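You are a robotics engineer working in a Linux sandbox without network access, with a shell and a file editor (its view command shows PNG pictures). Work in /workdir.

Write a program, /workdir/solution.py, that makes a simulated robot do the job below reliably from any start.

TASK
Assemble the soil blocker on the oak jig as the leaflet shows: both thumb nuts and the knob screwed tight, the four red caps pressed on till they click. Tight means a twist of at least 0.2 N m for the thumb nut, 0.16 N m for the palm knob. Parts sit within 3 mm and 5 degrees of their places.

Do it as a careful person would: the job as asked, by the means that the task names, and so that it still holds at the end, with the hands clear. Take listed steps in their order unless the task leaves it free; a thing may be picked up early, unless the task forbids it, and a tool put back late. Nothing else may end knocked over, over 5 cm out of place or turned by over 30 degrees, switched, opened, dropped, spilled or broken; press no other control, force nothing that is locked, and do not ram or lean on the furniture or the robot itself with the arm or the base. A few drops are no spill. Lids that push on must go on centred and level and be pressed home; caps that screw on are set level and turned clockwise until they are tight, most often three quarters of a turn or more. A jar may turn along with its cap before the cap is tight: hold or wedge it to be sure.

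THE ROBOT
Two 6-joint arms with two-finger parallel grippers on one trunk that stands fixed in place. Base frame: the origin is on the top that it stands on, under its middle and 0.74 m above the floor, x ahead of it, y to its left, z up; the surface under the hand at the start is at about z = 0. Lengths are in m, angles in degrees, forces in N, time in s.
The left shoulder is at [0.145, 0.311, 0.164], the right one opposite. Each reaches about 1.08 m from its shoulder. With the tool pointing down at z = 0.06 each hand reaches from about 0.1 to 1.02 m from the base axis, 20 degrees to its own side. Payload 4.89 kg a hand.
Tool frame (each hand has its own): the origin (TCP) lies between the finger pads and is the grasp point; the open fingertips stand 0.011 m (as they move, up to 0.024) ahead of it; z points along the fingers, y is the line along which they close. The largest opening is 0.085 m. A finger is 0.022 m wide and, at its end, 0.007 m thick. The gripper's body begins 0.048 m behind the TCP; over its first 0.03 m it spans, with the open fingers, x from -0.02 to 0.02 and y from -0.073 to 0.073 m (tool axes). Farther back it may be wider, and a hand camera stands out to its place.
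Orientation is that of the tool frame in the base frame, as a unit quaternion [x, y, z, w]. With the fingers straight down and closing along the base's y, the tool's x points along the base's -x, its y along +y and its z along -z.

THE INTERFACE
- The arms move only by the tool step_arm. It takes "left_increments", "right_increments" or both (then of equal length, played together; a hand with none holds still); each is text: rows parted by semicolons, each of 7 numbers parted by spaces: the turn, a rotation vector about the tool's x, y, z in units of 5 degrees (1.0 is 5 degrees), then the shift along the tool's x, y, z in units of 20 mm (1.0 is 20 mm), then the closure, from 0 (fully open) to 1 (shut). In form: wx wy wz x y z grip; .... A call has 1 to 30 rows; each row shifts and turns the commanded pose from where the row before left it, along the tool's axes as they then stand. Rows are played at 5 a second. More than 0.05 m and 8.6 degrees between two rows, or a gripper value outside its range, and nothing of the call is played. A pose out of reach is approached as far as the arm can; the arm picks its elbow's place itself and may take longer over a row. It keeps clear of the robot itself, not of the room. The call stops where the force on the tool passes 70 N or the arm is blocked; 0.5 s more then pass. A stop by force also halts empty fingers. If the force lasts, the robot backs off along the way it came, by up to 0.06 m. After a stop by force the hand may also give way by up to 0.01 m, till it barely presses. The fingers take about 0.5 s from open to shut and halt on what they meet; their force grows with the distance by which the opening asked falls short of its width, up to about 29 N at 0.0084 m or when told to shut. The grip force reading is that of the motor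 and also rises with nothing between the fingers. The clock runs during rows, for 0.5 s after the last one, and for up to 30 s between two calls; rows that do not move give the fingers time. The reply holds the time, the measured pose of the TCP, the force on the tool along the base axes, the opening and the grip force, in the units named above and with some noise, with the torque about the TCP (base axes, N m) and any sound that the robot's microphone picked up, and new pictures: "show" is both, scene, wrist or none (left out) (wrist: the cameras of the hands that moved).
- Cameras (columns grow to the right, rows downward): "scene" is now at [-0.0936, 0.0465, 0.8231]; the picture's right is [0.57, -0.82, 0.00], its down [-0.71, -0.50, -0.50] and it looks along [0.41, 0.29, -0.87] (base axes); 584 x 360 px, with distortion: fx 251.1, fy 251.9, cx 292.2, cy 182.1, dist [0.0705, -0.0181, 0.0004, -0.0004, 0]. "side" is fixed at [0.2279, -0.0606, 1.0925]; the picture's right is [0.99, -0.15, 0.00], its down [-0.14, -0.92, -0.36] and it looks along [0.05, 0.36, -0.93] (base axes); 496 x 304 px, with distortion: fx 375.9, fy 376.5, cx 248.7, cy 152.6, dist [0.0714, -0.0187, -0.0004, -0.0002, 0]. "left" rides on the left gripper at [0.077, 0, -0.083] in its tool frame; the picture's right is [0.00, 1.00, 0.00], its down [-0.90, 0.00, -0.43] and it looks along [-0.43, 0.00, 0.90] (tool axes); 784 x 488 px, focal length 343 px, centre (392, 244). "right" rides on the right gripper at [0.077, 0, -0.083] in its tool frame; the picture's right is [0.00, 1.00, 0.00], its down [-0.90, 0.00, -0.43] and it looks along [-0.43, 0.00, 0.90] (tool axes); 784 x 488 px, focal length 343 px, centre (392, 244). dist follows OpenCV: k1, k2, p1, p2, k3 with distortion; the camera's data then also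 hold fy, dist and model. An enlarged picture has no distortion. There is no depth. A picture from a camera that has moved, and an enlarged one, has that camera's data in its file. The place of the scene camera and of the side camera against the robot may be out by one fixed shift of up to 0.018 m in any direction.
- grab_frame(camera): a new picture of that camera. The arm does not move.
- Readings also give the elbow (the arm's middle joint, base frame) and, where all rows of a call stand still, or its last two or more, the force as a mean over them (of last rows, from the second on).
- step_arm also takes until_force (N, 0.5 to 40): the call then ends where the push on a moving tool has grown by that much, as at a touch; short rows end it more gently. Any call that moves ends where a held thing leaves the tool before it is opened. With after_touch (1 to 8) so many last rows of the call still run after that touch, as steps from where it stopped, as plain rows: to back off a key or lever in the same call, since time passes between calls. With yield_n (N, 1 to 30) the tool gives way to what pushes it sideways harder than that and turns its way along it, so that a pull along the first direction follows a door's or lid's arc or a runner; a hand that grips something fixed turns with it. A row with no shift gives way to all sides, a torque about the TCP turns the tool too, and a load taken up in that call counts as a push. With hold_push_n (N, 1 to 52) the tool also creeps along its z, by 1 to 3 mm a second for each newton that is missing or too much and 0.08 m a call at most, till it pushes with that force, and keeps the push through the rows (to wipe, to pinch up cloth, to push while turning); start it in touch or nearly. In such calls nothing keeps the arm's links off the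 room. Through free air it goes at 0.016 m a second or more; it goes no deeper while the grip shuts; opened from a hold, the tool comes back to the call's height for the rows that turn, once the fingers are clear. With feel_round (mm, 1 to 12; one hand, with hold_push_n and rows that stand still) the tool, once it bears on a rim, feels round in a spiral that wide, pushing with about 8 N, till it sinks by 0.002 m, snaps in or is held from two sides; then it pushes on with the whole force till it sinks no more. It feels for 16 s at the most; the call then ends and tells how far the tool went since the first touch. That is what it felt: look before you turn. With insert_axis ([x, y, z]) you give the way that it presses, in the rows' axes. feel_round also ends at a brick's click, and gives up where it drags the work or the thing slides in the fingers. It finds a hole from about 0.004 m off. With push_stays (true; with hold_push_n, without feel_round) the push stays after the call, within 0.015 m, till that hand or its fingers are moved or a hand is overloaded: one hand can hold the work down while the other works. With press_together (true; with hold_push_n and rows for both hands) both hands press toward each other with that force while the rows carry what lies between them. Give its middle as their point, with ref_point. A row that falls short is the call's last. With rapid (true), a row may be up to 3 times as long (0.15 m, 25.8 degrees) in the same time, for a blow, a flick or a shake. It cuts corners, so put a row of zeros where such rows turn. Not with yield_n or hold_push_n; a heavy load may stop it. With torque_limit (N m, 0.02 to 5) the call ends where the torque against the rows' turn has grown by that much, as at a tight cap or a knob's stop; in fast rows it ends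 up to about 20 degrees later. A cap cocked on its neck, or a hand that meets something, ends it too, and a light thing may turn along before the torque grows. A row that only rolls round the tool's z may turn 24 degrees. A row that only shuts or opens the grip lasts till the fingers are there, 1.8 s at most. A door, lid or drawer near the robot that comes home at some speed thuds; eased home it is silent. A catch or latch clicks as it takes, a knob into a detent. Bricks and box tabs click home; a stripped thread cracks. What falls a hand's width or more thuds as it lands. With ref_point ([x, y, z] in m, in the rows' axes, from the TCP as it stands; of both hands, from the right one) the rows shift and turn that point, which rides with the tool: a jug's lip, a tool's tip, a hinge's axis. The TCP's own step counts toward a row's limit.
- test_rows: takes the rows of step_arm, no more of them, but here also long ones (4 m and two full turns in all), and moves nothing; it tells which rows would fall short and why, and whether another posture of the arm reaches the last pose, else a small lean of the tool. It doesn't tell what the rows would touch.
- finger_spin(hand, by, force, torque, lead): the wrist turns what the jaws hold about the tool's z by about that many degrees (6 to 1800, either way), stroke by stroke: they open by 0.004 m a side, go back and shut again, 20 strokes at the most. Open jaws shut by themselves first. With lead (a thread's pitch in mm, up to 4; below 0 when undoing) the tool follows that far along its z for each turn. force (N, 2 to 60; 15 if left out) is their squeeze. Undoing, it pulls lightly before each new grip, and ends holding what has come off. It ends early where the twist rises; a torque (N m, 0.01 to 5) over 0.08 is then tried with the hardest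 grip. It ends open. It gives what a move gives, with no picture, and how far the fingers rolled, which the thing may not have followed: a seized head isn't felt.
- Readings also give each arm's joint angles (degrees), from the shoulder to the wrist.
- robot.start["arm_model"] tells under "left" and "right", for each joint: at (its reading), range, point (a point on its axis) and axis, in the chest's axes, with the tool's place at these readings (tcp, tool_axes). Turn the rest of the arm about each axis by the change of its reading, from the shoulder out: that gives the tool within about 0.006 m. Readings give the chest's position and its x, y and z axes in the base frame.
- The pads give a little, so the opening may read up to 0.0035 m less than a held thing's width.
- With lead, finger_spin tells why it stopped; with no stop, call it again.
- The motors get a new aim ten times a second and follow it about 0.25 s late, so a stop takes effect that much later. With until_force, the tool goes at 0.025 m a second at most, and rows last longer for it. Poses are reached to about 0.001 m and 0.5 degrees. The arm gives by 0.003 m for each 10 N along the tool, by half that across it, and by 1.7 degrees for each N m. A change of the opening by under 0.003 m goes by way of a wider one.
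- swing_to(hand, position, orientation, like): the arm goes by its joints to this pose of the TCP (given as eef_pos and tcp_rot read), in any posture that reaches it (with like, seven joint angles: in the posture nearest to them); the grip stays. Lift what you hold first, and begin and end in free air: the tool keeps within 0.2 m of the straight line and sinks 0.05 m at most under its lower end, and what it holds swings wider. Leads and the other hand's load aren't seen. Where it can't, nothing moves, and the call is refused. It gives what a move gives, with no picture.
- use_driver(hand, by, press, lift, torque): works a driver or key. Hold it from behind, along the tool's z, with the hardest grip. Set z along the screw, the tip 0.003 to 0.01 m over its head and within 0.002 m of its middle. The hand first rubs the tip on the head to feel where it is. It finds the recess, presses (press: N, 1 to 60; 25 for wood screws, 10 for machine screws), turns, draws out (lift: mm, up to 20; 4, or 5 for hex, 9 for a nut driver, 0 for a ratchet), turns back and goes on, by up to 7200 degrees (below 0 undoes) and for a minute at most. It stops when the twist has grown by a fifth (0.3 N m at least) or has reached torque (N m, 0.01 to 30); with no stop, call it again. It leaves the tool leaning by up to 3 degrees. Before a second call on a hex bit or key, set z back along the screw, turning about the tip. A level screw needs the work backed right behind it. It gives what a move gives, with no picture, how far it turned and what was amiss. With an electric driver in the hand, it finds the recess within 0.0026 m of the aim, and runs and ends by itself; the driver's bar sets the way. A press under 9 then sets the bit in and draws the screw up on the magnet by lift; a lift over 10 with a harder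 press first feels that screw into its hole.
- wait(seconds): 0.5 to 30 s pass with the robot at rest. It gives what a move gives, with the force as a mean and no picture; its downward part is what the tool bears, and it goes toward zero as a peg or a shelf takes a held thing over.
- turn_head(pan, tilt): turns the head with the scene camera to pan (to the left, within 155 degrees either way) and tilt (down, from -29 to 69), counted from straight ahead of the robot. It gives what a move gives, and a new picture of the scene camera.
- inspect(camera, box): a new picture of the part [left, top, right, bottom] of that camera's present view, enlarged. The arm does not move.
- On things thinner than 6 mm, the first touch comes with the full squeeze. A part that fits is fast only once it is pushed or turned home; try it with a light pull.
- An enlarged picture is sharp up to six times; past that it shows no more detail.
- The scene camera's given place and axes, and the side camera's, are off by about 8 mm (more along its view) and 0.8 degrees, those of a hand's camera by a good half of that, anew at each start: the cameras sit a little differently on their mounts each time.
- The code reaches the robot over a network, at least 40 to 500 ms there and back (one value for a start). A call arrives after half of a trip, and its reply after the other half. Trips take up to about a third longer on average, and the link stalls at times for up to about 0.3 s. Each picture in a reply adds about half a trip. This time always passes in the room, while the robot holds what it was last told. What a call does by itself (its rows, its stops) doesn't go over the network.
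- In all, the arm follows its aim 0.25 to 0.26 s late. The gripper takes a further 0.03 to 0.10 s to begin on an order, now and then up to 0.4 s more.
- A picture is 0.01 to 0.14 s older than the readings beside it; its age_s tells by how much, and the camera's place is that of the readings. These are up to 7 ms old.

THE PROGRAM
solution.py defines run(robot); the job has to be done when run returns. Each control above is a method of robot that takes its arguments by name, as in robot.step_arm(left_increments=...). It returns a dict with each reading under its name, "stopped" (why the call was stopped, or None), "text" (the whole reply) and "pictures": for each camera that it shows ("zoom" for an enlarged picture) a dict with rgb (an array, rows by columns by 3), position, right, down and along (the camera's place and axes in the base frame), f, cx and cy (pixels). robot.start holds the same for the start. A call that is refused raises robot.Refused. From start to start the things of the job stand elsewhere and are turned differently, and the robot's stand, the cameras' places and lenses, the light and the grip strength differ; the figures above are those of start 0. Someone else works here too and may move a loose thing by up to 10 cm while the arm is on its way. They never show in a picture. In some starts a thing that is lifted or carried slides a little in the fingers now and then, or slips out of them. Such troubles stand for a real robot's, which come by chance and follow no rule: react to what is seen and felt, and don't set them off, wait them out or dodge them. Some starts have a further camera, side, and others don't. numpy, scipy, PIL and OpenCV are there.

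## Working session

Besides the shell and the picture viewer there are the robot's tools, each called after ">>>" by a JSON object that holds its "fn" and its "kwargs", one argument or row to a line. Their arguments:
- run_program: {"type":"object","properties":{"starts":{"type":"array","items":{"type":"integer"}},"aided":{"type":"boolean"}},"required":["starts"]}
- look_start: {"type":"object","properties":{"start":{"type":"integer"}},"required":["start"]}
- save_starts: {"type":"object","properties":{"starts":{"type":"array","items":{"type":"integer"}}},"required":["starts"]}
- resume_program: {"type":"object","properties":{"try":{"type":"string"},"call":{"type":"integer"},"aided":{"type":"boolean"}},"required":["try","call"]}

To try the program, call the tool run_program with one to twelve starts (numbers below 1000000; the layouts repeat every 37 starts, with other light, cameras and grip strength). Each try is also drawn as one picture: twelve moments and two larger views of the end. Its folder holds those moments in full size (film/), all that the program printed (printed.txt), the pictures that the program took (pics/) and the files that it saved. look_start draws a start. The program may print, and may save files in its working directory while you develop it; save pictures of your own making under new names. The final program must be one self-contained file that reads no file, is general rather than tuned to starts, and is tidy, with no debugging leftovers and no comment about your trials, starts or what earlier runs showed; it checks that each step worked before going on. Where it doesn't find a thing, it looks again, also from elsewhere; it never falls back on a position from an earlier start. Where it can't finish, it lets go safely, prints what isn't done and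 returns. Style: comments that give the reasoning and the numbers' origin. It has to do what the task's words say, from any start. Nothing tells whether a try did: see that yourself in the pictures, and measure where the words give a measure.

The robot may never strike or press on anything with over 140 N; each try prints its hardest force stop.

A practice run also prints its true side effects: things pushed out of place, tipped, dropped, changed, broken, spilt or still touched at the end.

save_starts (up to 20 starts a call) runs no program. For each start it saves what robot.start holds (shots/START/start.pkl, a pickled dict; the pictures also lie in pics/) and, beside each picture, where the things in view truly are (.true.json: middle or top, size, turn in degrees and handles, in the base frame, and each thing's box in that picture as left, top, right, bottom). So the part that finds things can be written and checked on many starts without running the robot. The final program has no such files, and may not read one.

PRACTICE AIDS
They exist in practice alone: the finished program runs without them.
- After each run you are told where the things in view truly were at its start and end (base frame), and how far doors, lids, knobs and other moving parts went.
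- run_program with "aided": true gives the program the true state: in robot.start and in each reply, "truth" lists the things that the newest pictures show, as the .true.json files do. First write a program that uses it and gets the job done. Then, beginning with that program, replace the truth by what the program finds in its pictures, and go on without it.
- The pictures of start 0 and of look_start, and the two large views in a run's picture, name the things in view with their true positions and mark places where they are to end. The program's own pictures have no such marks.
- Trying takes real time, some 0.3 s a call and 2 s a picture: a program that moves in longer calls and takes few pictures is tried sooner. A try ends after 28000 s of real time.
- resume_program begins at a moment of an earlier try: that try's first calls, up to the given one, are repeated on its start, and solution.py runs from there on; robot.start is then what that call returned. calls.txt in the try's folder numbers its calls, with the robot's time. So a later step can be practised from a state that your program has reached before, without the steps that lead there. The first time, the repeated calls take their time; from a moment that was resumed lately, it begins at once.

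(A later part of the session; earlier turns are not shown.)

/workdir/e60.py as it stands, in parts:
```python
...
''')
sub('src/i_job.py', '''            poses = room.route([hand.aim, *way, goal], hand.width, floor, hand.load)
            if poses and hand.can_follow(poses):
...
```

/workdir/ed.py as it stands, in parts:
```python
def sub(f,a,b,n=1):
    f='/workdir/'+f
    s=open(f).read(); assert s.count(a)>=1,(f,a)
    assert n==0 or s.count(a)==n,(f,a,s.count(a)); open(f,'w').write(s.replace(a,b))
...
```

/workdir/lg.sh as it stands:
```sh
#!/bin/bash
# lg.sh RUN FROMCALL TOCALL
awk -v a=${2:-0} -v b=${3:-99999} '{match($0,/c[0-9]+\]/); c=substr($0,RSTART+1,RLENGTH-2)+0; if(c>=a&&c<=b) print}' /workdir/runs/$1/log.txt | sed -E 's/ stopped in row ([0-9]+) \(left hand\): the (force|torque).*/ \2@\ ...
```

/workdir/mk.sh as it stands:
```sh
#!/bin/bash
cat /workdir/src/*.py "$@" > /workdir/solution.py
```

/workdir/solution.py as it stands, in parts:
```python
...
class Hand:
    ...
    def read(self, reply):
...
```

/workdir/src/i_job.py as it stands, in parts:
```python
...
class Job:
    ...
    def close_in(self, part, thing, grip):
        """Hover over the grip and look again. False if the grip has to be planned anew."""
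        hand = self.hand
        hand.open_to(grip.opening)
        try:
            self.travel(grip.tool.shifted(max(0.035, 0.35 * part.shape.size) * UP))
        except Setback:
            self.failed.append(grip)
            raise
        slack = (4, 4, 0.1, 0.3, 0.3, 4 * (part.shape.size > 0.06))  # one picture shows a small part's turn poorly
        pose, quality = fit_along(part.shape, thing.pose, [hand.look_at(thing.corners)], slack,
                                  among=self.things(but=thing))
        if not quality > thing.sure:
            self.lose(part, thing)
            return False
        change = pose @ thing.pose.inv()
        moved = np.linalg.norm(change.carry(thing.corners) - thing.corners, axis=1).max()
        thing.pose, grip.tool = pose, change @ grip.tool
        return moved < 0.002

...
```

```bash
cd /workdir && grep -rl "leant" runs --include=*.txt | head; grep -h "leant" runs/047_start38/log.txt | head -20; ./mk.sh; (timeout 550 python t46.py 043_start0,043_start1 2>&1 &  ls runs | grep 043; wait)
```

```text
runs/008_start0/printed.txt
runs/047_start38/log.txt
[   654 c413]    step: [417.  318.7  41.4] [0.2, -0.1, -0.2] 0.0302 the left forearm leant on something, up to 14 N
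[   656 c414]    step: [416.7 318.8  43. ] [-1.4, 1.8, 6.5] 0.0189 the left forearm leant on something, up to 14 N
[   837 c551]    step: [421.8 316.4  43.4] [0.5, 0.1, 0.2] 0.0304 the left forearm leant on something, up to 59 N hardest press of base, trunk or arm so far: 59 N
[   838 c552]    step: [421.9 316.4  43.4] [-0.9, 0.5, -0.8] 0.0304 the left forearm leant on something, up to 60 N hardest press of base, trunk or arm so far: 60 N
[   840 c553]    step: [420.2 316.4  80.2] [-0.6, 0.3, 0.6] 0.0304 the left forearm leant on something, up to 58 N hardest press of base, trunk or arm so far: 60 N
[  1025 c690]    step: [421.3 316.3  43. ] [0.3, -1.3, -0.6] 0.0304 the left forearm leant on something, up to 48 N hardest press of base, trunk or arm so far: 60 N
[  1026 c691]    step: [421.3 316.5  43.1] [0.7, 0.3, -0.4] 0.0304 the left forearm leant on something, up to 38 N hardest press of base, trunk or arm so far: 60 N
[  1028 c692]    step: [419.7 315.6  80.9] [-0.4, -0.4, 0.0] 0.0304 the left forearm leant on something, up to 33 N hardest press of base, trunk or arm so far: 60 N
043_start10
043_start11
043_start13
043_start14
043_start17
043_start6
043_start7
043_start9
Traceback (most recent call last):
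  File "/workdir/t46.py", line 7, in <module>
    S=stream(f'runs/{run}/states.pkl'); j=job_at(run,S[0]['calls']); h=j.hand=H(); h.aim=Pose([0.4,0.36,0.24],down(-90,5)); out=[]
  File "/workdir/dev.py", line 49, in stream
    with open(path,'rb') as f:
         ~~~~^^^^^^^^^^^
FileNotFoundError: [Errno 2] No such file or directory: 'runs/043_start0/states.pkl'
```

```bash
cd /workdir && (timeout 560 python t46.py 043_start10,043_start11,043_start13 > o1.txt 2>&1 &  timeout 560 python t46.py 043_start14,043_start17,043_start6 > o2.txt 2>&1; wait); cat o1.txt o2.txt
```

```text
10 mo[-97,0,10]>-90 ej[3,0,30]>0 ej[3,0,25]>0 ej[3,0,25]>0 ej[3,0,25]>0 gu[79,0,0]>90 th[0,0,45]>0 [80,24,-30] th[-15,0,45]>0 [80,30,-90] sp[0,0,30]>10 sp[0,0,25]>0 sp[0,0,25]>0 sp[0,0,25]>-20 pr[79,0,10]>-90 ca[0,0,25]>-10 ca[0,0,30]>-30 ca[0,0,30]>40 ca[0,0,25]>0 kn[0,0,25]>0 [25,36,-90]
11 mo[-80,0,10]>-90 ej[-4,0,30]>0 ej[-4,0,25]>0 ej[-4,0,25]>0 ej[-4,0,25]>0 gu[95,0,0]>90 th[0,0,45]>0 [80,24,-30] th[0,0,45]>0 [80,30,-90] sp[-15,0,25]>0 sp[0,0,25]>0 sp[0,0,25]>0 sp[-15,0,25]>-20 pr[-85,0,10]>-90 ca[0,0,25]>-10 ca[0,0,30]>-30 ca[0,0,30]>40 ca[0,0,25]>0 kn[0,0,25]>0 [25,36,-90]
13 mo[-88,0,10]>-90 ej[-2,0,30]>0 ej[-2,0,25]>0 ej[-2,0,25]>0 ej[-2,0,25]>0 gu[84,0,0]>90 th[0,0,45]>0 [80,24,-30] th[0,0,45]>0 [80,30,-90] sp[-30,0,25]>0 sp[0,0,25]>0 sp[-15,0,25]>0 sp[0,0,25]>-20 pr[84,0,10]>-90 ca[0,0,25]>-10 ca[0,0,30]>-30 ca[0,0,30]>40 ca[0,0,25]>0 kn[0,0,25]>0 [25,36,-90]
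14 mo[-75,0,10]>-90 ej[-1,0,30]>0 ej[-1,0,25]>0 ej[89,0,25]>0 ej[89,0,25]>0 gu[86,6,0]>90 th[0,0,45]>0 [80,24,-30] th[0,0,45]>0 [80,30,-90] sp[0,0,30]>10 sp[0,0,25]>0 sp[0,0,25]>0 sp[0,0,25]>-20 pr[86,0,10]>-90 ca[0,0,25]>-10 ca[0,0,30]>-30 ca[0,0,30]>40 ca[0,0,25]>0 kn[0,0,25]>0 [25,36,-90]
17 mo[-99,0,10]>-90 ej[-4,0,30]>0 ej[86,0,25]>0 ej[-4,0,25]>0 ej[-4,0,15]>0 gu[91,6,0]>90 th[0,0,45]>0 [80,24,-30] th[0,0,45]>0 [80,30,-90] sp[0,0,30]>10 sp[0,0,25]>0 sp[0,0,25]>0 sp[0,0,25]>-20 pr[91,0,10]>-90 ca[0,0,25]>-10 ca[0,0,25]>-30 ca[0,0,30]>40 ca[0,0,25]>0 kn[0,0,25]>0 [25,36,-90]
6 mo[-86,0,10]>-90 ej[6,0,30]>0 ej[-84,0,25]>0 ej[6,0,25]>0 ej[-84,0,25]>0 gu[95,0,0]>90 th[0,0,45]>0 [80,24,-30] th[0,0,45]>0 [80,30,-90] sp[0,0,30]>10 sp[0,0,25]>0 sp[0,0,25]>0 sp[0,0,25]>-20 pr[95,0,10]>-90 ca[0,0,25]>-10 ca[0,0,30]>-30 ca[0,0,30]>40 ca[0,0,25]>0 kn[0,0,25]>0 [25,36,-90]
```

```bash
cd /workdir && for s in 10 14 17; do grep -A1 "strokes" runs/043_start$s/log.txt | grep -- "->" | cut -c1-80; grep "  grip " runs/043_start$s/log.txt | sed 's/.*grip //; s/ (.*//' | tr '\n' ' '; echo; done; cat res.py; ./lg.sh 047_start42 0 2000 | grep -n "step thumb\|step guide" | head
```

```text
[   372 c224]   -> (80, np.int64(24), np.int64(-30))
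[   742 c416]   -> (80, np.int64(27), np.int64(-90))
[  1465 c845]   -> (25, np.int64(39), np.int64(-90))
[-96.7   0.   10. ] [ 2.6  0.  30. ] [ 2.5  0.  25. ] [ 2.6  0.  25. ] [ 2.7  0.  25. ] [78.9  0.  -0. ] [ 0.  0. 45.] [ 0.  0. 45.] [-0.  0. 35.] [ 0.  0. 30.] [-0.  0. 30.] [ 0.  0. 25.] [-101.1    0.    10. ] [-0.  0. 30.] [ 0.  0. 25.] [ 0.  0. 35.] [-0.  0. 25.] [-0.  0. 25.] 
[   415 c245]   -> (80, np.int64(24), np.int64(-30))
[   817 c449]   -> (80, np.int64(27), np.int64(-90))
[  1614 c923]   -> (25, np.int64(36), np.int64(-90))
[-75.   0.  10.] [-0.8  0.  30. ] [-0.8  0.  25. ] [89.2  0.  25. ] [89.1  0.  25. ] [59.2  0.2 24.8] [86.4  6.  -0. ] [-0.  0. 45.] [ 0.  0. 45.] [ 0.  0. 25.] [ 0.  0. 25.] [ 0.  0. 30.] [ 0.  0. 25.] [-93.6   0.   10. ] [-0.  0. 25.] [ 0.  0. 25.] [-0.  0. 25.] [ 0.  0. 25.] [ 0.  0. 25.] [ 0.  0. 25.] 
[   352 c233]   -> (80, np.int64(24), np.int64(-30))
[   740 c442]   -> (80, np.int64(30), np.int64(-90))
[  1384 c859]   -> (25, np.int64(39), np.int64(-90))
[-98.5   0.   10. ] [-4.2  0.  30. ] [85.8  0.  25. ] [-4.2  0.  25. ] [-4.2  0.  15. ] [91.  6. -0.] [ 0.  0. 45.] [ 0.  0. 45.] [ 0.  0. 35.] [ 0.  0. 30.] [-0.  0. 30.] [ 0.  0. 25.] [-89.   0.  10.] [ 0.  0. 25.] [ 0.  0. 25.] [ 0.  0. 35.] [-0.  0. 25.] [-0.  0. 25.] 
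"""res.py RUN CALL [extra files]: build solution.py to resume at that call"""
import sys,pickle,base64,glob,subprocess
d=f'/workdir/runs/{sys.argv[1]}'; S=[]
with open(d+'/states.pkl','rb') as f:
    while True:
        try: S.append(pickle.load(f))
        except EOFError: break
print(d,[s['calls'] for s in S])
s=[s for s in S if s['calls']==int(sys.argv[2])][0]
open('/workdir/resume_state.py','w').write(f"RESUME = {base64.b64encode(pickle.dumps(s))!r}\n")
subprocess.run(['/workdir/mk.sh','/workdir/trace.py','/workdir/resume_state.py',*sys.argv[3:]])
77:[ 273 c175] step guide bar 0
94:[ 338 c219] step thumb nut 0
106:[ 368 c239] step thumb nut 0
126:[ 460 c300] step thumb nut 1
132:[ 468 c307] step thumb nut 1
138:[ 481 c317] step thumb nut 1
144:[ 495 c327] step thumb nut 1
```

```bash
cd /workdir && python - <<'EOF'
from ed import *
sub('src/i_job.py','''        slack = (4, 4, 0.1, 0.3, 0.3, 4 * (part.shape.size > 0.06))  # one picture shows a small part's turn poorly
''','''        # One picture shows a small part's turn too poorly to go by.
        slack = (4, 4, 0.1, 0.3, 0.3, 4 * (part.shape.size > 0.06))
''')
EOF
awk 'length>110{print FILENAME": "FNR": "length}' src/*.py; cp -r src src_049; ./mk.sh trace.py; python -c "import ast;ast.parse(open('/workdir/solution.py').read())"
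```

```text
(no output)
```

>>> {"fn": "run_program", "kwargs": {
  "starts": [42,45,46,48,49,52,53,55],
  "aided": false
}}

```text
start 42: the program ran to its end; ended at 1671 s after 1022 calls; force stops 0; side effects: none; picture: runs/049_start42/film.png
truly, at the start (base frame, m): four-cell mould middle [0.522, 0.524, 0.053], turned -94.0 degrees; guide bar middle [0.375, 0.502, 0.019], turned -96.0 degrees; press bar middle [0.435, 0.495, 0.025], turned -96.0 degrees; ejector middle [0.501, 0.32, 0.077], turned -92.0 degrees; spring middle [0.297, 0.233, 0.041], turned 80.0 degrees; ejector middle [0.581, 0.318, 0.077], turned -92.0 degrees; spring middle [0.285, 0.17, 0.041], turned 80.0 degrees; ejector middle [0.499, 0.24, 0.077], turned -92.0 degrees; spring middle [0.353, 0.222, 0.041], turned 80.0 degrees; ejector middle [0.579, 0.238, 0.077], turned -92.0 degrees; spring middle [0.342, 0.159, 0.041], turned 80.0 degrees; push cap middle [0.185, 0.253, 0.016], turned 80.0 degrees; push cap middle [0.173, 0.19, 0.016], turned 80.0 degrees; push cap middle [0.241, 0.243, 0.016], turned 80.0 degrees; push cap middle [0.229, 0.18, 0.016], turned 80.0 degrees; thumb nut middle [0.129, 0.263, 0.015], turned 80.0 degrees
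truly, at the end (base frame, m): four-cell mould middle [0.263, 0.47, 0.073], turned -91.0 degrees; guide bar middle [0.263, 0.471, 0.11], turned -91.0 degrees; press bar middle [0.263, 0.472, 0.191], turned 89.0 degrees; ejector middle [0.263, 0.548, 0.129], turned -91.0 degrees; spring middle [0.263, 0.446, 0.147], turned 29.0 degrees; ejector middle [0.263, 0.446, 0.129], turned -91.0 degrees; spring middle [0.262, 0.548, 0.148], turned 94.0 degrees; ejector middle [0.264, 0.497, 0.129], turned 179.0 degrees; spring middle [0.264, 0.395, 0.147], turned 58.0 degrees; ejector middle [0.263, 0.394, 0.129], turned -91.0 degrees; spring middle [0.263, 0.498, 0.148], turned 25.0 degrees; push cap middle [0.264, 0.497, 0.199], turned 29.0 degrees; push cap middle [0.263, 0.446, 0.199], turned 9.0 degrees; push cap middle [0.263, 0.394, 0.199], turned 79.0 degrees; push cap middle [0.263, 0.548, 0.199], turned 79.0 degrees; thumb nut middle [0.265, 0.59, 0.122], turned 82.0 degrees

start 45: the program ran to its end; ended at 1623 s after 945 calls; force stops 0; side effects: none; picture: runs/049_start45/film.png
truly, at the start (base frame, m): four-cell mould middle [0.527, 0.524, 0.053], turned -87.0 degrees; guide bar middle [0.351, 0.517, 0.019], turned -90.0 degrees; press bar middle [0.411, 0.517, 0.025], turned -90.0 degrees; ejector middle [0.451, 0.318, 0.077], turned -94.0 degrees; spring middle [0.432, 0.135, 0.041], turned 90.0 degrees; ejector middle [0.531, 0.313, 0.077], turned -94.0 degrees; spring middle [0.432, 0.071, 0.041], turned 90.0 degrees; ejector middle [0.446, 0.238, 0.077], turned -94.0 degrees; spring middle [0.489, 0.135, 0.041], turned 90.0 degrees; ejector middle [0.526, 0.233, 0.077], turned -94.0 degrees; spring middle [0.489,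 0.071, 0.041], turned 90.0 degrees; push cap middle [0.318, 0.135, 0.016], turned 90.0 degrees; push cap middle [0.318, 0.071, 0.016], turned 90.0 degrees; push cap middle [0.375, 0.135, 0.016], turned 90.0 degrees; push cap middle [0.375, 0.071, 0.016], turned 90.0 degrees; thumb nut middle [0.261, 0.135, 0.015], turned 90.0 degrees
truly, at the end (base frame, m): four-cell mould middle [0.263, 0.47, 0.073], turned -91.0 degrees; guide bar middle [0.263, 0.47, 0.11], turned -90.0 degrees; press bar middle [0.263, 0.469, 0.191], turned 90.0 degrees; ejector middle [0.263, 0.546, 0.129], turned -91.0 degrees; spring middle [0.265, 0.393, 0.147], turned 71.0 degrees; ejector middle [0.264, 0.496, 0.129], turned -90.0 degrees; ejector middle [0.264, 0.444, 0.129], turned -90.0 degrees; spring middle [0.263, 0.444, 0.148], turned 130.0 degrees; ejector middle [0.264, 0.393, 0.129], turned -91.0 degrees; spring middle [0.263, 0.547, 0.148], turned 148.0 degrees; push cap middle [0.264, 0.444, 0.199], turned 120.0 degrees; push cap middle [0.263, 0.546, 0.199], turned 40.0 degrees; push cap middle [0.264, 0.393, 0.199], turned 90.0 degrees; push cap middle [0.264, 0.496, 0.199], turned 50.0 degrees; thumb nut middle [0.262, 0.35, 0.122], turned 56.0 degrees; thumb nut middle [0.265, 0.59, 0.122], turned 58.0 degrees

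start 46: the program ran to its end; ended at 1958 s after 1162 calls; force stops 0; side effects: none; picture: runs/049_start46/film.png
truly, at the start (base frame, m): four-cell mould middle [0.533, 0.509, 0.053], turned -102.0 degrees; guide bar middle [0.373, 0.458, 0.019], turned -87.0 degrees; press bar middle [0.432, 0.462, 0.025], turned -87.0 degrees; ejector middle [0.52, 0.316, 0.077], turned -96.0 degrees; spring middle [0.359, 0.178, 0.041], turned 92.0 degrees; ejector middle [0.6, 0.308, 0.077], turned -96.0 degrees; spring middle [0.361, 0.114, 0.041], turned 92.0 degrees; ejector middle [0.512, 0.236, 0.077], turned -96.0 degrees; spring middle [0.416, 0.18, 0.041], turned 92.0 degrees; ejector middle [0.592, 0.228, 0.077], turned -96.0 degrees; spring middle [0.418, 0.116, 0.041], turned 92.0 degrees; push cap middle [0.246, 0.175, 0.016], turned 92.0 degrees; push cap middle [0.247, 0.111, 0.016], turned 92.0 degrees; push cap middle [0.303, 0.177, 0.016], turned 92.0 degrees; push cap middle [0.304, 0.113, 0.016], turned 92.0 degrees; thumb nut middle [0.189, 0.174, 0.015], turned 92.0 degrees
truly, at the end (base frame, m): four-cell mould middle [0.264, 0.47, 0.073], turned -90.0 degrees; guide bar middle [0.263, 0.47, 0.11], turned -91.0 degrees; press bar middle [0.263, 0.47, 0.191], turned 91.0 degrees; ejector middle [0.263, 0.497, 0.129], turned -90.0 degrees; spring middle [0.264, 0.496, 0.147], turned 92.0 degrees; ejector middle [0.262, 0.445, 0.129], turned 180.0 degrees; spring middle [0.263, 0.445, 0.147], turned 91.0 degrees; ejector middle [0.263, 0.548, 0.129], turned -90.0 degrees; spring middle [0.262, 0.548, 0.147], turned 108.0 degrees; ejector middle [0.264, 0.394, 0.129], turned -180.0 degrees; spring middle [0.265, 0.393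, 0.147], turned 76.0 degrees; push cap middle [0.263, 0.548, 0.199], turned 91.0 degrees; push cap middle [0.263, 0.497, 0.199], turned 66.0 degrees; push cap middle [0.262, 0.445, 0.199], turned -74.0 degrees; push cap middle [0.264, 0.394, 0.199], turned 40.0 degrees; thumb nut middle [0.265, 0.59, 0.122], turned 61.0 degrees
thumb nut 2: it slipped from the fingers
thumb nut 2: it slipped from the fingers
cap 3: it slipped from the fingers

start 48: the program ran to its end; ended at 1906 s after 978 calls; force stops 0; side effects: none; picture: runs/049_start48/film.png
truly, at the start (base frame, m): four-cell mould middle [0.551, 0.51, 0.053], turned -80.0 degrees; guide bar middle [0.395, 0.505, 0.019], turned -85.0 degrees; press bar middle [0.455, 0.51, 0.025], turned -85.0 degrees; ejector middle [0.447, 0.313, 0.077], turned -94.0 degrees; spring middle [0.402, 0.136, 0.041], turned 89.0 degrees; ejector middle [0.527, 0.307, 0.077], turned -94.0 degrees; spring middle [0.401, 0.072, 0.041], turned 89.0 degrees; ejector middle [0.441, 0.233, 0.077], turned -94.0 degrees; spring middle [0.459, 0.135, 0.041], turned 89.0 degrees; ejector middle [0.521, 0.227, 0.077], turned -94.0 degrees; spring middle [0.458, 0.071, 0.041], turned 89.0 degrees; push cap middle [0.288, 0.138, 0.016], turned 89.0 degrees; push cap middle [0.287, 0.074, 0.016], turned 89.0 degrees; push cap middle [0.345, 0.137, 0.016], turned 89.0 degrees; push cap middle [0.344, 0.073, 0.016], turned 89.0 degrees; thumb nut middle [0.231, 0.139, 0.015], turned 89.0 degrees
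truly, at the end (base frame, m): four-cell mould middle [0.263, 0.469, 0.073], turned -91.0 degrees; guide bar middle [0.263, 0.47, 0.11], turned -91.0 degrees; press bar middle [0.263, 0.47, 0.191], turned -91.0 degrees; ejector middle [0.263, 0.547, 0.129], turned -91.0 degrees; spring middle [0.263, 0.495, 0.147], turned 28.0 degrees; ejector middle [0.263, 0.496, 0.129], turned 0.0 degrees; spring middle [0.263, 0.445, 0.148], turned 88.0 degrees; ejector middle [0.263, 0.445, 0.129], turned -91.0 degrees; spring middle [0.264, 0.393, 0.148], turned 88.0 degrees; ejector middle [0.263, 0.393, 0.129], turned -91.0 degrees; spring middle [0.263, 0.547, 0.148], turned 56.0 degrees; push cap middle [0.263, 0.547, 0.199], turned 89.0 degrees; push cap middle [0.263, 0.496, 0.199], turned 69.0 degrees; push cap middle [0.263, 0.393, 0.199], turned 89.0 degrees; push cap middle [0.263, 0.445, 0.199], turned 119.0 degrees; thumb nut middle [0.265, 0.589, 0.122], turned 66.0 degrees
ejector 2: it slipped from the fingers

start 49: the program ran to its end; ended at 1703 s after 965 calls; force stops 0; side effects: none; picture: runs/049_start49/film.png
truly, at the start (base frame, m): four-cell mould middle [0.549, 0.525, 0.053], turned -98.0 degrees; guide bar middle [0.388, 0.473, 0.019], turned -88.0 degrees; press bar middle [0.448, 0.475, 0.025], turned -88.0 degrees; ejector middle [0.499, 0.321, 0.077], turned -93.0 degrees; spring middle [0.427, 0.146, 0.041], turned 91.0 degrees; ejector middle [0.579, 0.316, 0.077], turned -93.0 degrees; spring middle [0.428, 0.082, 0.041], turned 91.0 degrees; ejector middle [0.494, 0.241, 0.077], turned -93.0 degrees; spring middle [0.484, 0.147, 0.041], turned 91.0 degrees; ejector middle [0.574, 0.236, 0.077], turned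 -93.0 degrees; spring middle [0.485, 0.083, 0.041], turned 91.0 degrees; push cap middle [0.313, 0.144, 0.016], turned 91.0 degrees; push cap middle [0.314, 0.08, 0.016], turned 91.0 degrees; push cap middle [0.37, 0.145, 0.016], turned 91.0 degrees; push cap middle [0.371, 0.081, 0.016], turned 91.0 degrees; thumb nut middle [0.256, 0.143, 0.015], turned 91.0 degrees
truly, at the end (base frame, m): four-cell mould middle [0.264, 0.469, 0.073], turned -90.0 degrees; guide bar middle [0.264, 0.47, 0.11], turned -90.0 degrees; press bar middle [0.264, 0.469, 0.191], turned -90.0 degrees; ejector middle [0.263, 0.547, 0.129], turned -90.0 degrees; spring middle [0.265, 0.393, 0.147], turned 71.0 degrees; ejector middle [0.264, 0.444, 0.129], turned -90.0 degrees; spring middle [0.262, 0.547, 0.147], turned 106.0 degrees; ejector middle [0.265, 0.495, 0.129], turned -89.0 degrees; spring middle [0.264, 0.495, 0.147], turned 86.0 degrees; ejector middle [0.264, 0.393, 0.129], turned -90.0 degrees; spring middle [0.263, 0.444, 0.147], turned 85.0 degrees; push cap middle [0.263, 0.547, 0.199], turned 91.0 degrees; push cap middle [0.265, 0.495, 0.199], turned 42.0 degrees; push cap middle [0.264, 0.444, 0.199], turned 121.0 degrees; push cap middle [0.264, 0.393, 0.199], turned 101.0 degrees; thumb nut middle [0.263, 0.349, 0.122], turned 40.0 degrees

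start 52: the program ran to its end; ended at 1714 s after 1011 calls; force stops 0; side effects: none; picture: runs/049_start52/film.png
truly, at the start (base frame, m): four-cell mould middle [0.499, 0.528, 0.053], turned -90.0 degrees; guide bar middle [0.362, 0.502, 0.019], turned -88.0 degrees; press bar middle [0.422, 0.504, 0.025], turned -88.0 degrees; ejector middle [0.486, 0.317, 0.077], turned -96.0 degrees; spring middle [0.3, 0.176, 0.041], turned 71.0 degrees; ejector middle [0.566, 0.308, 0.077], turned -96.0 degrees; spring middle [0.279, 0.116, 0.041], turned 71.0 degrees; ejector middle [0.478, 0.237, 0.077], turned -96.0 degrees; spring middle [0.354, 0.158, 0.041], turned 71.0 degrees; ejector middle [0.557, 0.229, 0.077], turned -96.0 degrees; spring middle [0.333, 0.097, 0.041], turned 71.0 degrees; push cap middle [0.192, 0.214, 0.016], turned 71.0 degrees; push cap middle [0.171, 0.153, 0.016], turned 71.0 degrees; push cap middle [0.246, 0.195, 0.016], turned 71.0 degrees; push cap middle [0.225, 0.134, 0.016], turned 71.0 degrees; thumb nut middle [0.138, 0.232, 0.015], turned 71.0 degrees
truly, at the end (base frame, m): four-cell mould middle [0.263, 0.47, 0.073], turned -91.0 degrees; guide bar middle [0.264, 0.471, 0.11], turned -91.0 degrees; press bar middle [0.265, 0.472, 0.191], turned 90.0 degrees; ejector middle [0.264, 0.548, 0.129], turned -90.0 degrees; spring middle [0.263, 0.497, 0.147], turned 75.0 degrees; ejector middle [0.263, 0.445, 0.129], turned -91.0 degrees; spring middle [0.263, 0.548, 0.148], turned 82.0 degrees; ejector middle [0.264, 0.496, 0.129], turned -90.0 degrees; spring middle [0.264, 0.394, 0.147], turned 52.0 degrees; ejector middle [0.263, 0.394, 0.129], turned -91.0 degrees; push cap middle [0.263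, 0.394, 0.199], turned 70.0 degrees; push cap middle [0.264, 0.548, 0.199], turned 70.0 degrees; push cap middle [0.264, 0.496, 0.199], turned 31.0 degrees; push cap middle [0.263, 0.445, 0.199], turned 100.0 degrees; thumb nut middle [0.261, 0.35, 0.122], turned 3.0 degrees; thumb nut middle [0.265, 0.59, 0.122], turned 36.0 degrees

start 53: the program ran to its end; ended at 1688 s after 1028 calls; force stops 0; side effects: none; picture: runs/049_start53/film.png
truly, at the start (base frame, m): four-cell mould middle [0.54, 0.528, 0.053], turned -74.0 degrees; guide bar middle [0.362, 0.482, 0.019], turned -92.0 degrees; press bar middle [0.422, 0.479, 0.025], turned -92.0 degrees; ejector middle [0.51, 0.317, 0.077], turned -88.0 degrees; spring middle [0.344, 0.269, 0.041], turned 93.0 degrees; ejector middle [0.59, 0.32, 0.077], turned -88.0 degrees; spring middle [0.348, 0.206, 0.041], turned 93.0 degrees; ejector middle [0.513, 0.237, 0.077], turned -88.0 degrees; spring middle [0.401, 0.273, 0.041], turned 93.0 degrees; ejector middle [0.593, 0.24, 0.077], turned -88.0 degrees; spring middle [0.405, 0.209, 0.041], turned 93.0 degrees; push cap middle [0.23, 0.263, 0.016], turned 93.0 degrees; push cap middle [0.234, 0.199, 0.016], turned 93.0 degrees; push cap middle [0.287, 0.266, 0.016], turned 93.0 degrees; push cap middle [0.291, 0.202, 0.016], turned 93.0 degrees; thumb nut middle [0.173, 0.26, 0.015], turned 93.0 degrees
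truly, at the end (base frame, m): four-cell mould middle [0.263, 0.47, 0.073], turned -91.0 degrees; guide bar middle [0.263, 0.471, 0.11], turned 90.0 degrees; press bar middle [0.264, 0.471, 0.191], turned 90.0 degrees; ejector middle [0.263, 0.496, 0.129], turned -91.0 degrees; spring middle [0.265, 0.393, 0.147], turned 75.0 degrees; ejector middle [0.263, 0.445, 0.129], turned -91.0 degrees; spring middle [0.262, 0.496, 0.148], turned 94.0 degrees; ejector middle [0.263, 0.548, 0.129], turned -91.0 degrees; spring middle [0.263, 0.445, 0.147], turned 95.0 degrees; ejector middle [0.264, 0.394, 0.129], turned 179.0 degrees; spring middle [0.262, 0.548, 0.148], turned 94.0 degrees; push cap middle [0.263, 0.445, 0.199], turned 24.0 degrees; push cap middle [0.264, 0.394, 0.199], turned 102.0 degrees; push cap middle [0.263, 0.496, 0.199], turned 24.0 degrees; push cap middle [0.263, 0.548, 0.199], turned 43.0 degrees; thumb nut middle [0.265, 0.59, 0.122], turned 76.0 degrees

start 55: the program ran to its end; ended at 1802 s after 1061 calls; force stops 0; side effects: none; picture: runs/049_start55/film.png
truly, at the start (base frame, m): four-cell mould middle [0.527, 0.534, 0.053], turned -87.0 degrees; guide bar middle [0.366, 0.467, 0.019], turned -88.0 degrees; press bar middle [0.425, 0.469, 0.025], turned -88.0 degrees; ejector middle [0.443, 0.321, 0.077], turned -92.0 degrees; spring middle [0.408, 0.143, 0.041], turned 87.0 degrees; ejector middle [0.523, 0.319, 0.077], turned -92.0 degrees; spring middle [0.404, 0.079, 0.041], turned 87.0 degrees; ejector middle [0.441, 0.241, 0.077], turned -92.0 degrees; spring middle [0.465, 0.14, 0.041], turned 87.0 degrees; ejector middle [0.521, 0.239, 0.077], turned -92.0 degrees; spring middle [0.461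, 0.076, 0.041], turned 87.0 degrees; push cap middle [0.294, 0.15, 0.016], turned 87.0 degrees; push cap middle [0.29, 0.086, 0.016], turned 87.0 degrees; push cap middle [0.351, 0.146, 0.016], turned 87.0 degrees; push cap middle [0.347, 0.083, 0.016], turned 87.0 degrees; thumb nut middle [0.237, 0.153, 0.015], turned 87.0 degrees
truly, at the end (base frame, m): four-cell mould middle [0.264, 0.469, 0.073], turned -90.0 degrees; guide bar middle [0.263, 0.469, 0.11], turned -90.0 degrees; press bar middle [0.263, 0.469, 0.191], turned 89.0 degrees; ejector middle [0.263, 0.547, 0.129], turned -90.0 degrees; spring middle [0.262, 0.392, 0.148], turned 59.0 degrees; ejector middle [0.263, 0.443, 0.129], turned -90.0 degrees; spring middle [0.264, 0.496, 0.147], turned 85.0 degrees; ejector middle [0.263, 0.495, 0.129], turned -90.0 degrees; spring middle [0.262, 0.444, 0.147], turned 117.0 degrees; ejector middle [0.262, 0.392, 0.129], turned -91.0 degrees; spring middle [0.262, 0.546, 0.148], turned 66.0 degrees; push cap middle [0.263, 0.547, 0.199], turned 86.0 degrees; push cap middle [0.263, 0.495, 0.199], turned 16.0 degrees; push cap middle [0.263, 0.443, 0.199], turned 26.0 degrees; push cap middle [0.262, 0.392, 0.199], turned 136.0 degrees; thumb nut middle [0.263, 0.349, 0.122], turned 33.0 degrees
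```

```bash
cd /workdir && for s in 42 45 46 48 49 52 53 55; do echo "== $s"; grep -A400 "" runs/049_start$s/log.txt | grep -B3 -A0 -E "^\[.*\]   -> .*(t0\.0|t0\.[0-9]) *$" >/dev/null; awk '/tighten/{t=1} /stroke [0-9]/{l2=l1;l1=$0} t&&/  -> [0-9-]/{print substr(l1,1,130); print substr($0,1,130); t=0}' runs/049_start$s/log.txt; echo "clicks: $(grep -c 'heard.*\(snap\|click\)' runs/049_start$s/log.txt)  leant: $(grep -c leant runs/049_start$s/log.txt) setbacks: $(grep -c ' ! ' runs/049_start$s/log.txt) examine: $(grep -c 'examine' runs/049_start$s/log.txt)"; grep -h "heard" runs/049_start$s/log.txt | sed 's/.*heard/heard/' | sort | uniq -c; done; cat runs/049_start46/printed.txt; ls runs/049_start46
```

```text
== 42
[   707 c421]    stroke 42 -0.13! 0.16 0.20 0.21 0.24 0.31 f 0.0238 open -0.01 c [262.6 589.8 115. ]
[   716 c428]   -> -0.08 -0.07 0.25 0.40[262.6 589.7 115. ] y-0.1 t0.0 
[   972 c536]    stroke 20 -0.18! 0.18 0.15 0.24 0.31 f 0.024 open 0.03 c [261.7 349.9 115. ]
[   981 c543]   -> -0.09 0.12 0.25 0.37[261.7 350.2 115. ] y-10.3 t0.0 
[  1660 c1014]    stroke 18 0.01! 0.19 0.25 f 0.0411 open 0.02 c [263.5 472.  190.1]
[  1668 c1020]   -> 0.09 0.22 0.25[263.4 472.  190.1] y0.1 t0.0 
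clicks: 4  leant: 0 setbacks: 0 examine: 1
      1 heard: snap stopped in row 6 (left hand): the force on the tool changed by as much as was asked; the
      3 heard: snap stopped in row 7 (left hand): the force on the tool changed by as much as was asked; the
== 45
[   657 c374]    stroke 40 -0.09! 0.19 0.11 0.21 0.19 0.24 0.28 0.31 f 0.0242 open 0.05 c [263.5 590.7 115. ]
[   662 c378]   -> 0.31[263.5 590.6 115. ] y0.1 t0.0 
[   919 c486]    stroke 20 -0.23! 0.15 0.22 0.28 0.21 0.38 f 0.0241 open -0.03 c [262.8 349.7 115. ]
[   938 c502]   -> 0.30 0.20 0.23 0.11 0.14 0.08 0.02 -0.03 -0.04 -0.08 0.08 0.15 0.32[262.8 349.5 115. ] y0.1 t0.0 
[  1613 c938]    stroke 17 -0.06! 0.03 0.17 0.25 f 0.0414 open -0.01 c [264.5 470.1 190.2]
[  1620 c943]   -> 0.11 0.30[264.5 470.2 190.2] y0.1 t0.0 
clicks: 4  leant: 0 setbacks: 0 examine: 0
      1 heard: snap stopped in row 6 (left hand): the force on the tool changed by as much as was asked; the
      3 heard: snap stopped in row 7 (left hand): the force on the tool changed by as much as was asked; the
== 46
[   669 c397]    stroke 49 -0.17! 0.13 0.13 0.18 0.17 0.34 f 0.0239 open 0.01 c [263.3 591.2 115. ]
[   687 c412]   -> 0.28 0.21 0.14 0.15 0.12 0.08 -0.03 -0.16 -0.07 0.09 0.29 0.32[263.4 591.1 115. ] y0.0 t0.0 
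[  1083 c610]    stroke 20 -0.23! 0.19 0.29 0.19 0.38 f 0.0242 open 0.01 c [261.7 350.2 115. ]
[  1099 c623]   -> 0.21 0.20 0.16 0.13 0.02 0.03 -0.06 -0.13 0.08 0.31[261.8 350.2 115. ] y-0.1 t0.0 
[  1948 c1154]    stroke 18 0.05! 0.08 0.22 0.24 f 0.0416 open -0.01 c [263.4 470.6 190.1]
[  1956 c1160]   -> 0.07 0.18 0.31[263.4 470.6 190.1] y-0.1 t0.0 
clicks: 4  leant: 0 setbacks: 6 examine: 4
      2 heard: snap stopped in row 6 (left hand): the force on the tool changed by as much as was asked; the
      2 heard: snap stopped in row 7 (left hand): the force on the tool changed by as much as was asked; the
== 48
[   863 c439]    stroke 47 -0.19! 0.12 0.23 0.22 0.28 0.22 0.38 f 0.0239 open 0.03 c [263.2 590.7 115. ]
[   881 c452]   -> 0.16 0.19 0.18 0.02 0.05 -0.06 -0.09 -0.09 0.22 0.45[263.3 590.6 115. ] y9.8 t0.0 
[  1165 c565]    stroke 19 -0.15! 0.26 0.12 0.28 0.38 f 0.024 open 0.00 c [261.8 350.1 115. ]
[  1171 c569]   -> 0.39[261.8 350.3 115. ] y-0.1 t0.0 
[  1894 c971]    stroke 17 0.03! 0.02 0.26 f 0.0417 open -0.01 c [263.1 469.4 190.1]
[  1902 c976]   -> 0.08 0.24[263.1 469.5 190.1] y-0.1 t0.0 
clicks: 4  leant: 0 setbacks: 2 examine: 1
      2 heard: snap stopped in row 6 (left hand): the force on the tool changed by as much as was asked; the
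      2 heard: snap stopped in row 7 (left hand): the force on the tool changed by as much as was asked; the
== 49
[   728 c414]    stroke 49 -0.13! 0.19 0.26 0.26 0.26 0.29 0.37 f 0.0237 open 0.03 c [263.8 590.3 115. ]
[   734 c419]   -> 0.22 0.32[263.8 590.3 115. ] y0.4 t0.0 
[  1008 c538]    stroke 20 -0.08! 0.08 0.20 0.23 0.31 f 0.0239 open 0.01 c [262.3 349.7 115. ]
[  1018 c545]   -> -0.09 0.14 0.26 0.31[262.3 349.7 115. ] y-20.3 t0.0 
[  1693 c958]    stroke 17 0.01! 0.10 0.21 0.27 f 0.0411 open 0.01 c [264.3 469.4 190.1]
[  1700 c963]   -> 0.07 0.28[264.2 469.4 190.1] y-0.0 t0.0 
clicks: 4  leant: 0 setbacks: 0 examine: 0
      1 heard: snap stopped in row 5 (left hand): the force on the tool changed by as much as was asked; the
      1 heard: snap stopped in row 6 (left hand): the force on the tool changed by as much as was asked; the
      2 heard: snap stopped in row 7 (left hand): the force on the tool changed by as much as was asked; the
== 52
[   709 c412]    stroke 46 -0.03 -0.08 0.13 0.23 0.23 0.21 0.21 0.20 0.21 0.12 0.06 0.13 0.14 0.11 0.04 0.03 -0.07 -0.09 0.13 f 0.
[   738 c434]   -> -0.06 -0.10 0.08 0.21 0.20 0.29 0.19 0.20 0.19 0.18 0.14 0.14 0.10 0.02 0.04 -0.01 -0.04 -0.03 -0.05[263.8 590.
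[  1024 c570]    stroke 20 -0.22! 0.21 0.19 0.29 0.25 0.26 0.20 0.14 0.12 0.12 0.08 0.09 0.08 0.04 -0.06 0.01 -0.06 0.02 0.26 0.33
[  1049 c590]   -> 0.21 0.19 0.23 0.22 0.24 0.20 0.20 0.11 0.10 0.13 0.01 -0.03 -0.01 -0.03 0.11 0.22 0.30[261.9 350.7 115. ] y-49
[  1704 c1004]    stroke 18 0.01! 0.06 0.23 0.28 f 0.0415 open -0.03 c [263.3 471.4 190.2]
[  1711 c1009]   -> 0.08 0.25[263.3 471.4 190.1] y-0.1 t0.0 
clicks: 4  leant: 0 setbacks: 0 examine: 0
      2 heard: snap stopped in row 6 (left hand): the force on the tool changed by as much as was asked; the
      2 heard: snap stopped in row 7 (left hand): the force on the tool changed by as much as was asked; the
== 53
[   715 c435]    stroke 46 0.01 -0.06 -0.02 0.06 0.27 0.26 0.21 0.21 0.25 0.19 0.24 0.17 0.11 0.11 0.04 0.03 0.03 0.05 f 0.0248 op
[   727 c445]   -> 0.01 0.00 -0.01 -0.01 0.18 0.24 0.30[262.5 590.9 115. ] y-0.1 t0.0 
[  1011 c578]    stroke 19 -0.21! 0.29 0.17 0.27 0.26 0.21 0.22 0.29 0.17 0.13 0.17 0.13 0.11 0.09 -0.02 -0.06 -0.05 -0.02 0.22 0.
[  1050 c611]   -> 0.22 0.16 0.14 0.15 0.06 0.15 0.06 0.11 -0.05 0.00 -0.13 -0.00 0.22 0.26 0.22 0.20 0.26 0.16 0.14 0.17 0.12 0.1
[  1678 c1021]    stroke 18 0.02! 0.09 0.20 0.30 f 0.0412 open -0.01 c [263.  471.7 190.2]
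[  1685 c1026]   -> 0.07 0.29[263.  471.7 190.2] y0.3 t0.0 
clicks: 4  leant: 0 setbacks: 0 examine: 0
      1 heard: snap stopped in row 6 (left hand): the force on the tool changed by as much as was asked; the
      3 heard: snap stopped in row 7 (left hand): the force on the tool changed by as much as was asked; the
== 55
[   683 c383]    stroke 49 -0.11! 0.13 0.10 0.15 0.23 0.19 0.26 0.27 0.24 0.30 f 0.0246 open -0.00 c [263.8 591.5 115. ]
[   710 c405]   -> 0.22 0.16 0.20 0.17 0.13 0.08 0.05 -0.01 -0.06 -0.10 -0.22 0.10 0.26 0.21 0.20 0.24 0.29 0.21 0.21[263.9 591.4 
[   971 c514]    stroke 20 -0.17! 0.20 0.24 0.26 0.31 f 0.0239 open 0.02 c [262.6 349.9 115. ]
[  1002 c539]   -> -0.01 -0.08 -0.08 -0.07 0.13 0.25 0.28 0.23 0.28 0.24 0.19 0.16 0.13 0.08 0.06 0.06 -0.04 -0.08 -0.11 -0.00 0.2
[  1792 c1054]    stroke 18 0.03! 0.18 0.23 0.28 f 0.0416 open -0.01 c [263.  469.4 190.1]
[  1799 c1059]   -> 0.18 0.38[263.  469.3 190.1] y-0.2 t0.0 
clicks: 4  leant: 0 setbacks: 0 examine: 1
      2 heard: snap stopped in row 6 (left hand): the force on the tool changed by as much as was asked; the
      2 heard: snap stopped in row 7 (left hand): the force on the tool changed by as much as was asked; the
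thumb nut 2: it slipped from the fingers
thumb nut 2: it slipped from the fingers
cap 3: it slipped from the fingers
calls.txt
film
film.png
fits.pkl
log.txt
pics
printed.txt
solution.py
states.pkl
views.pkl
```

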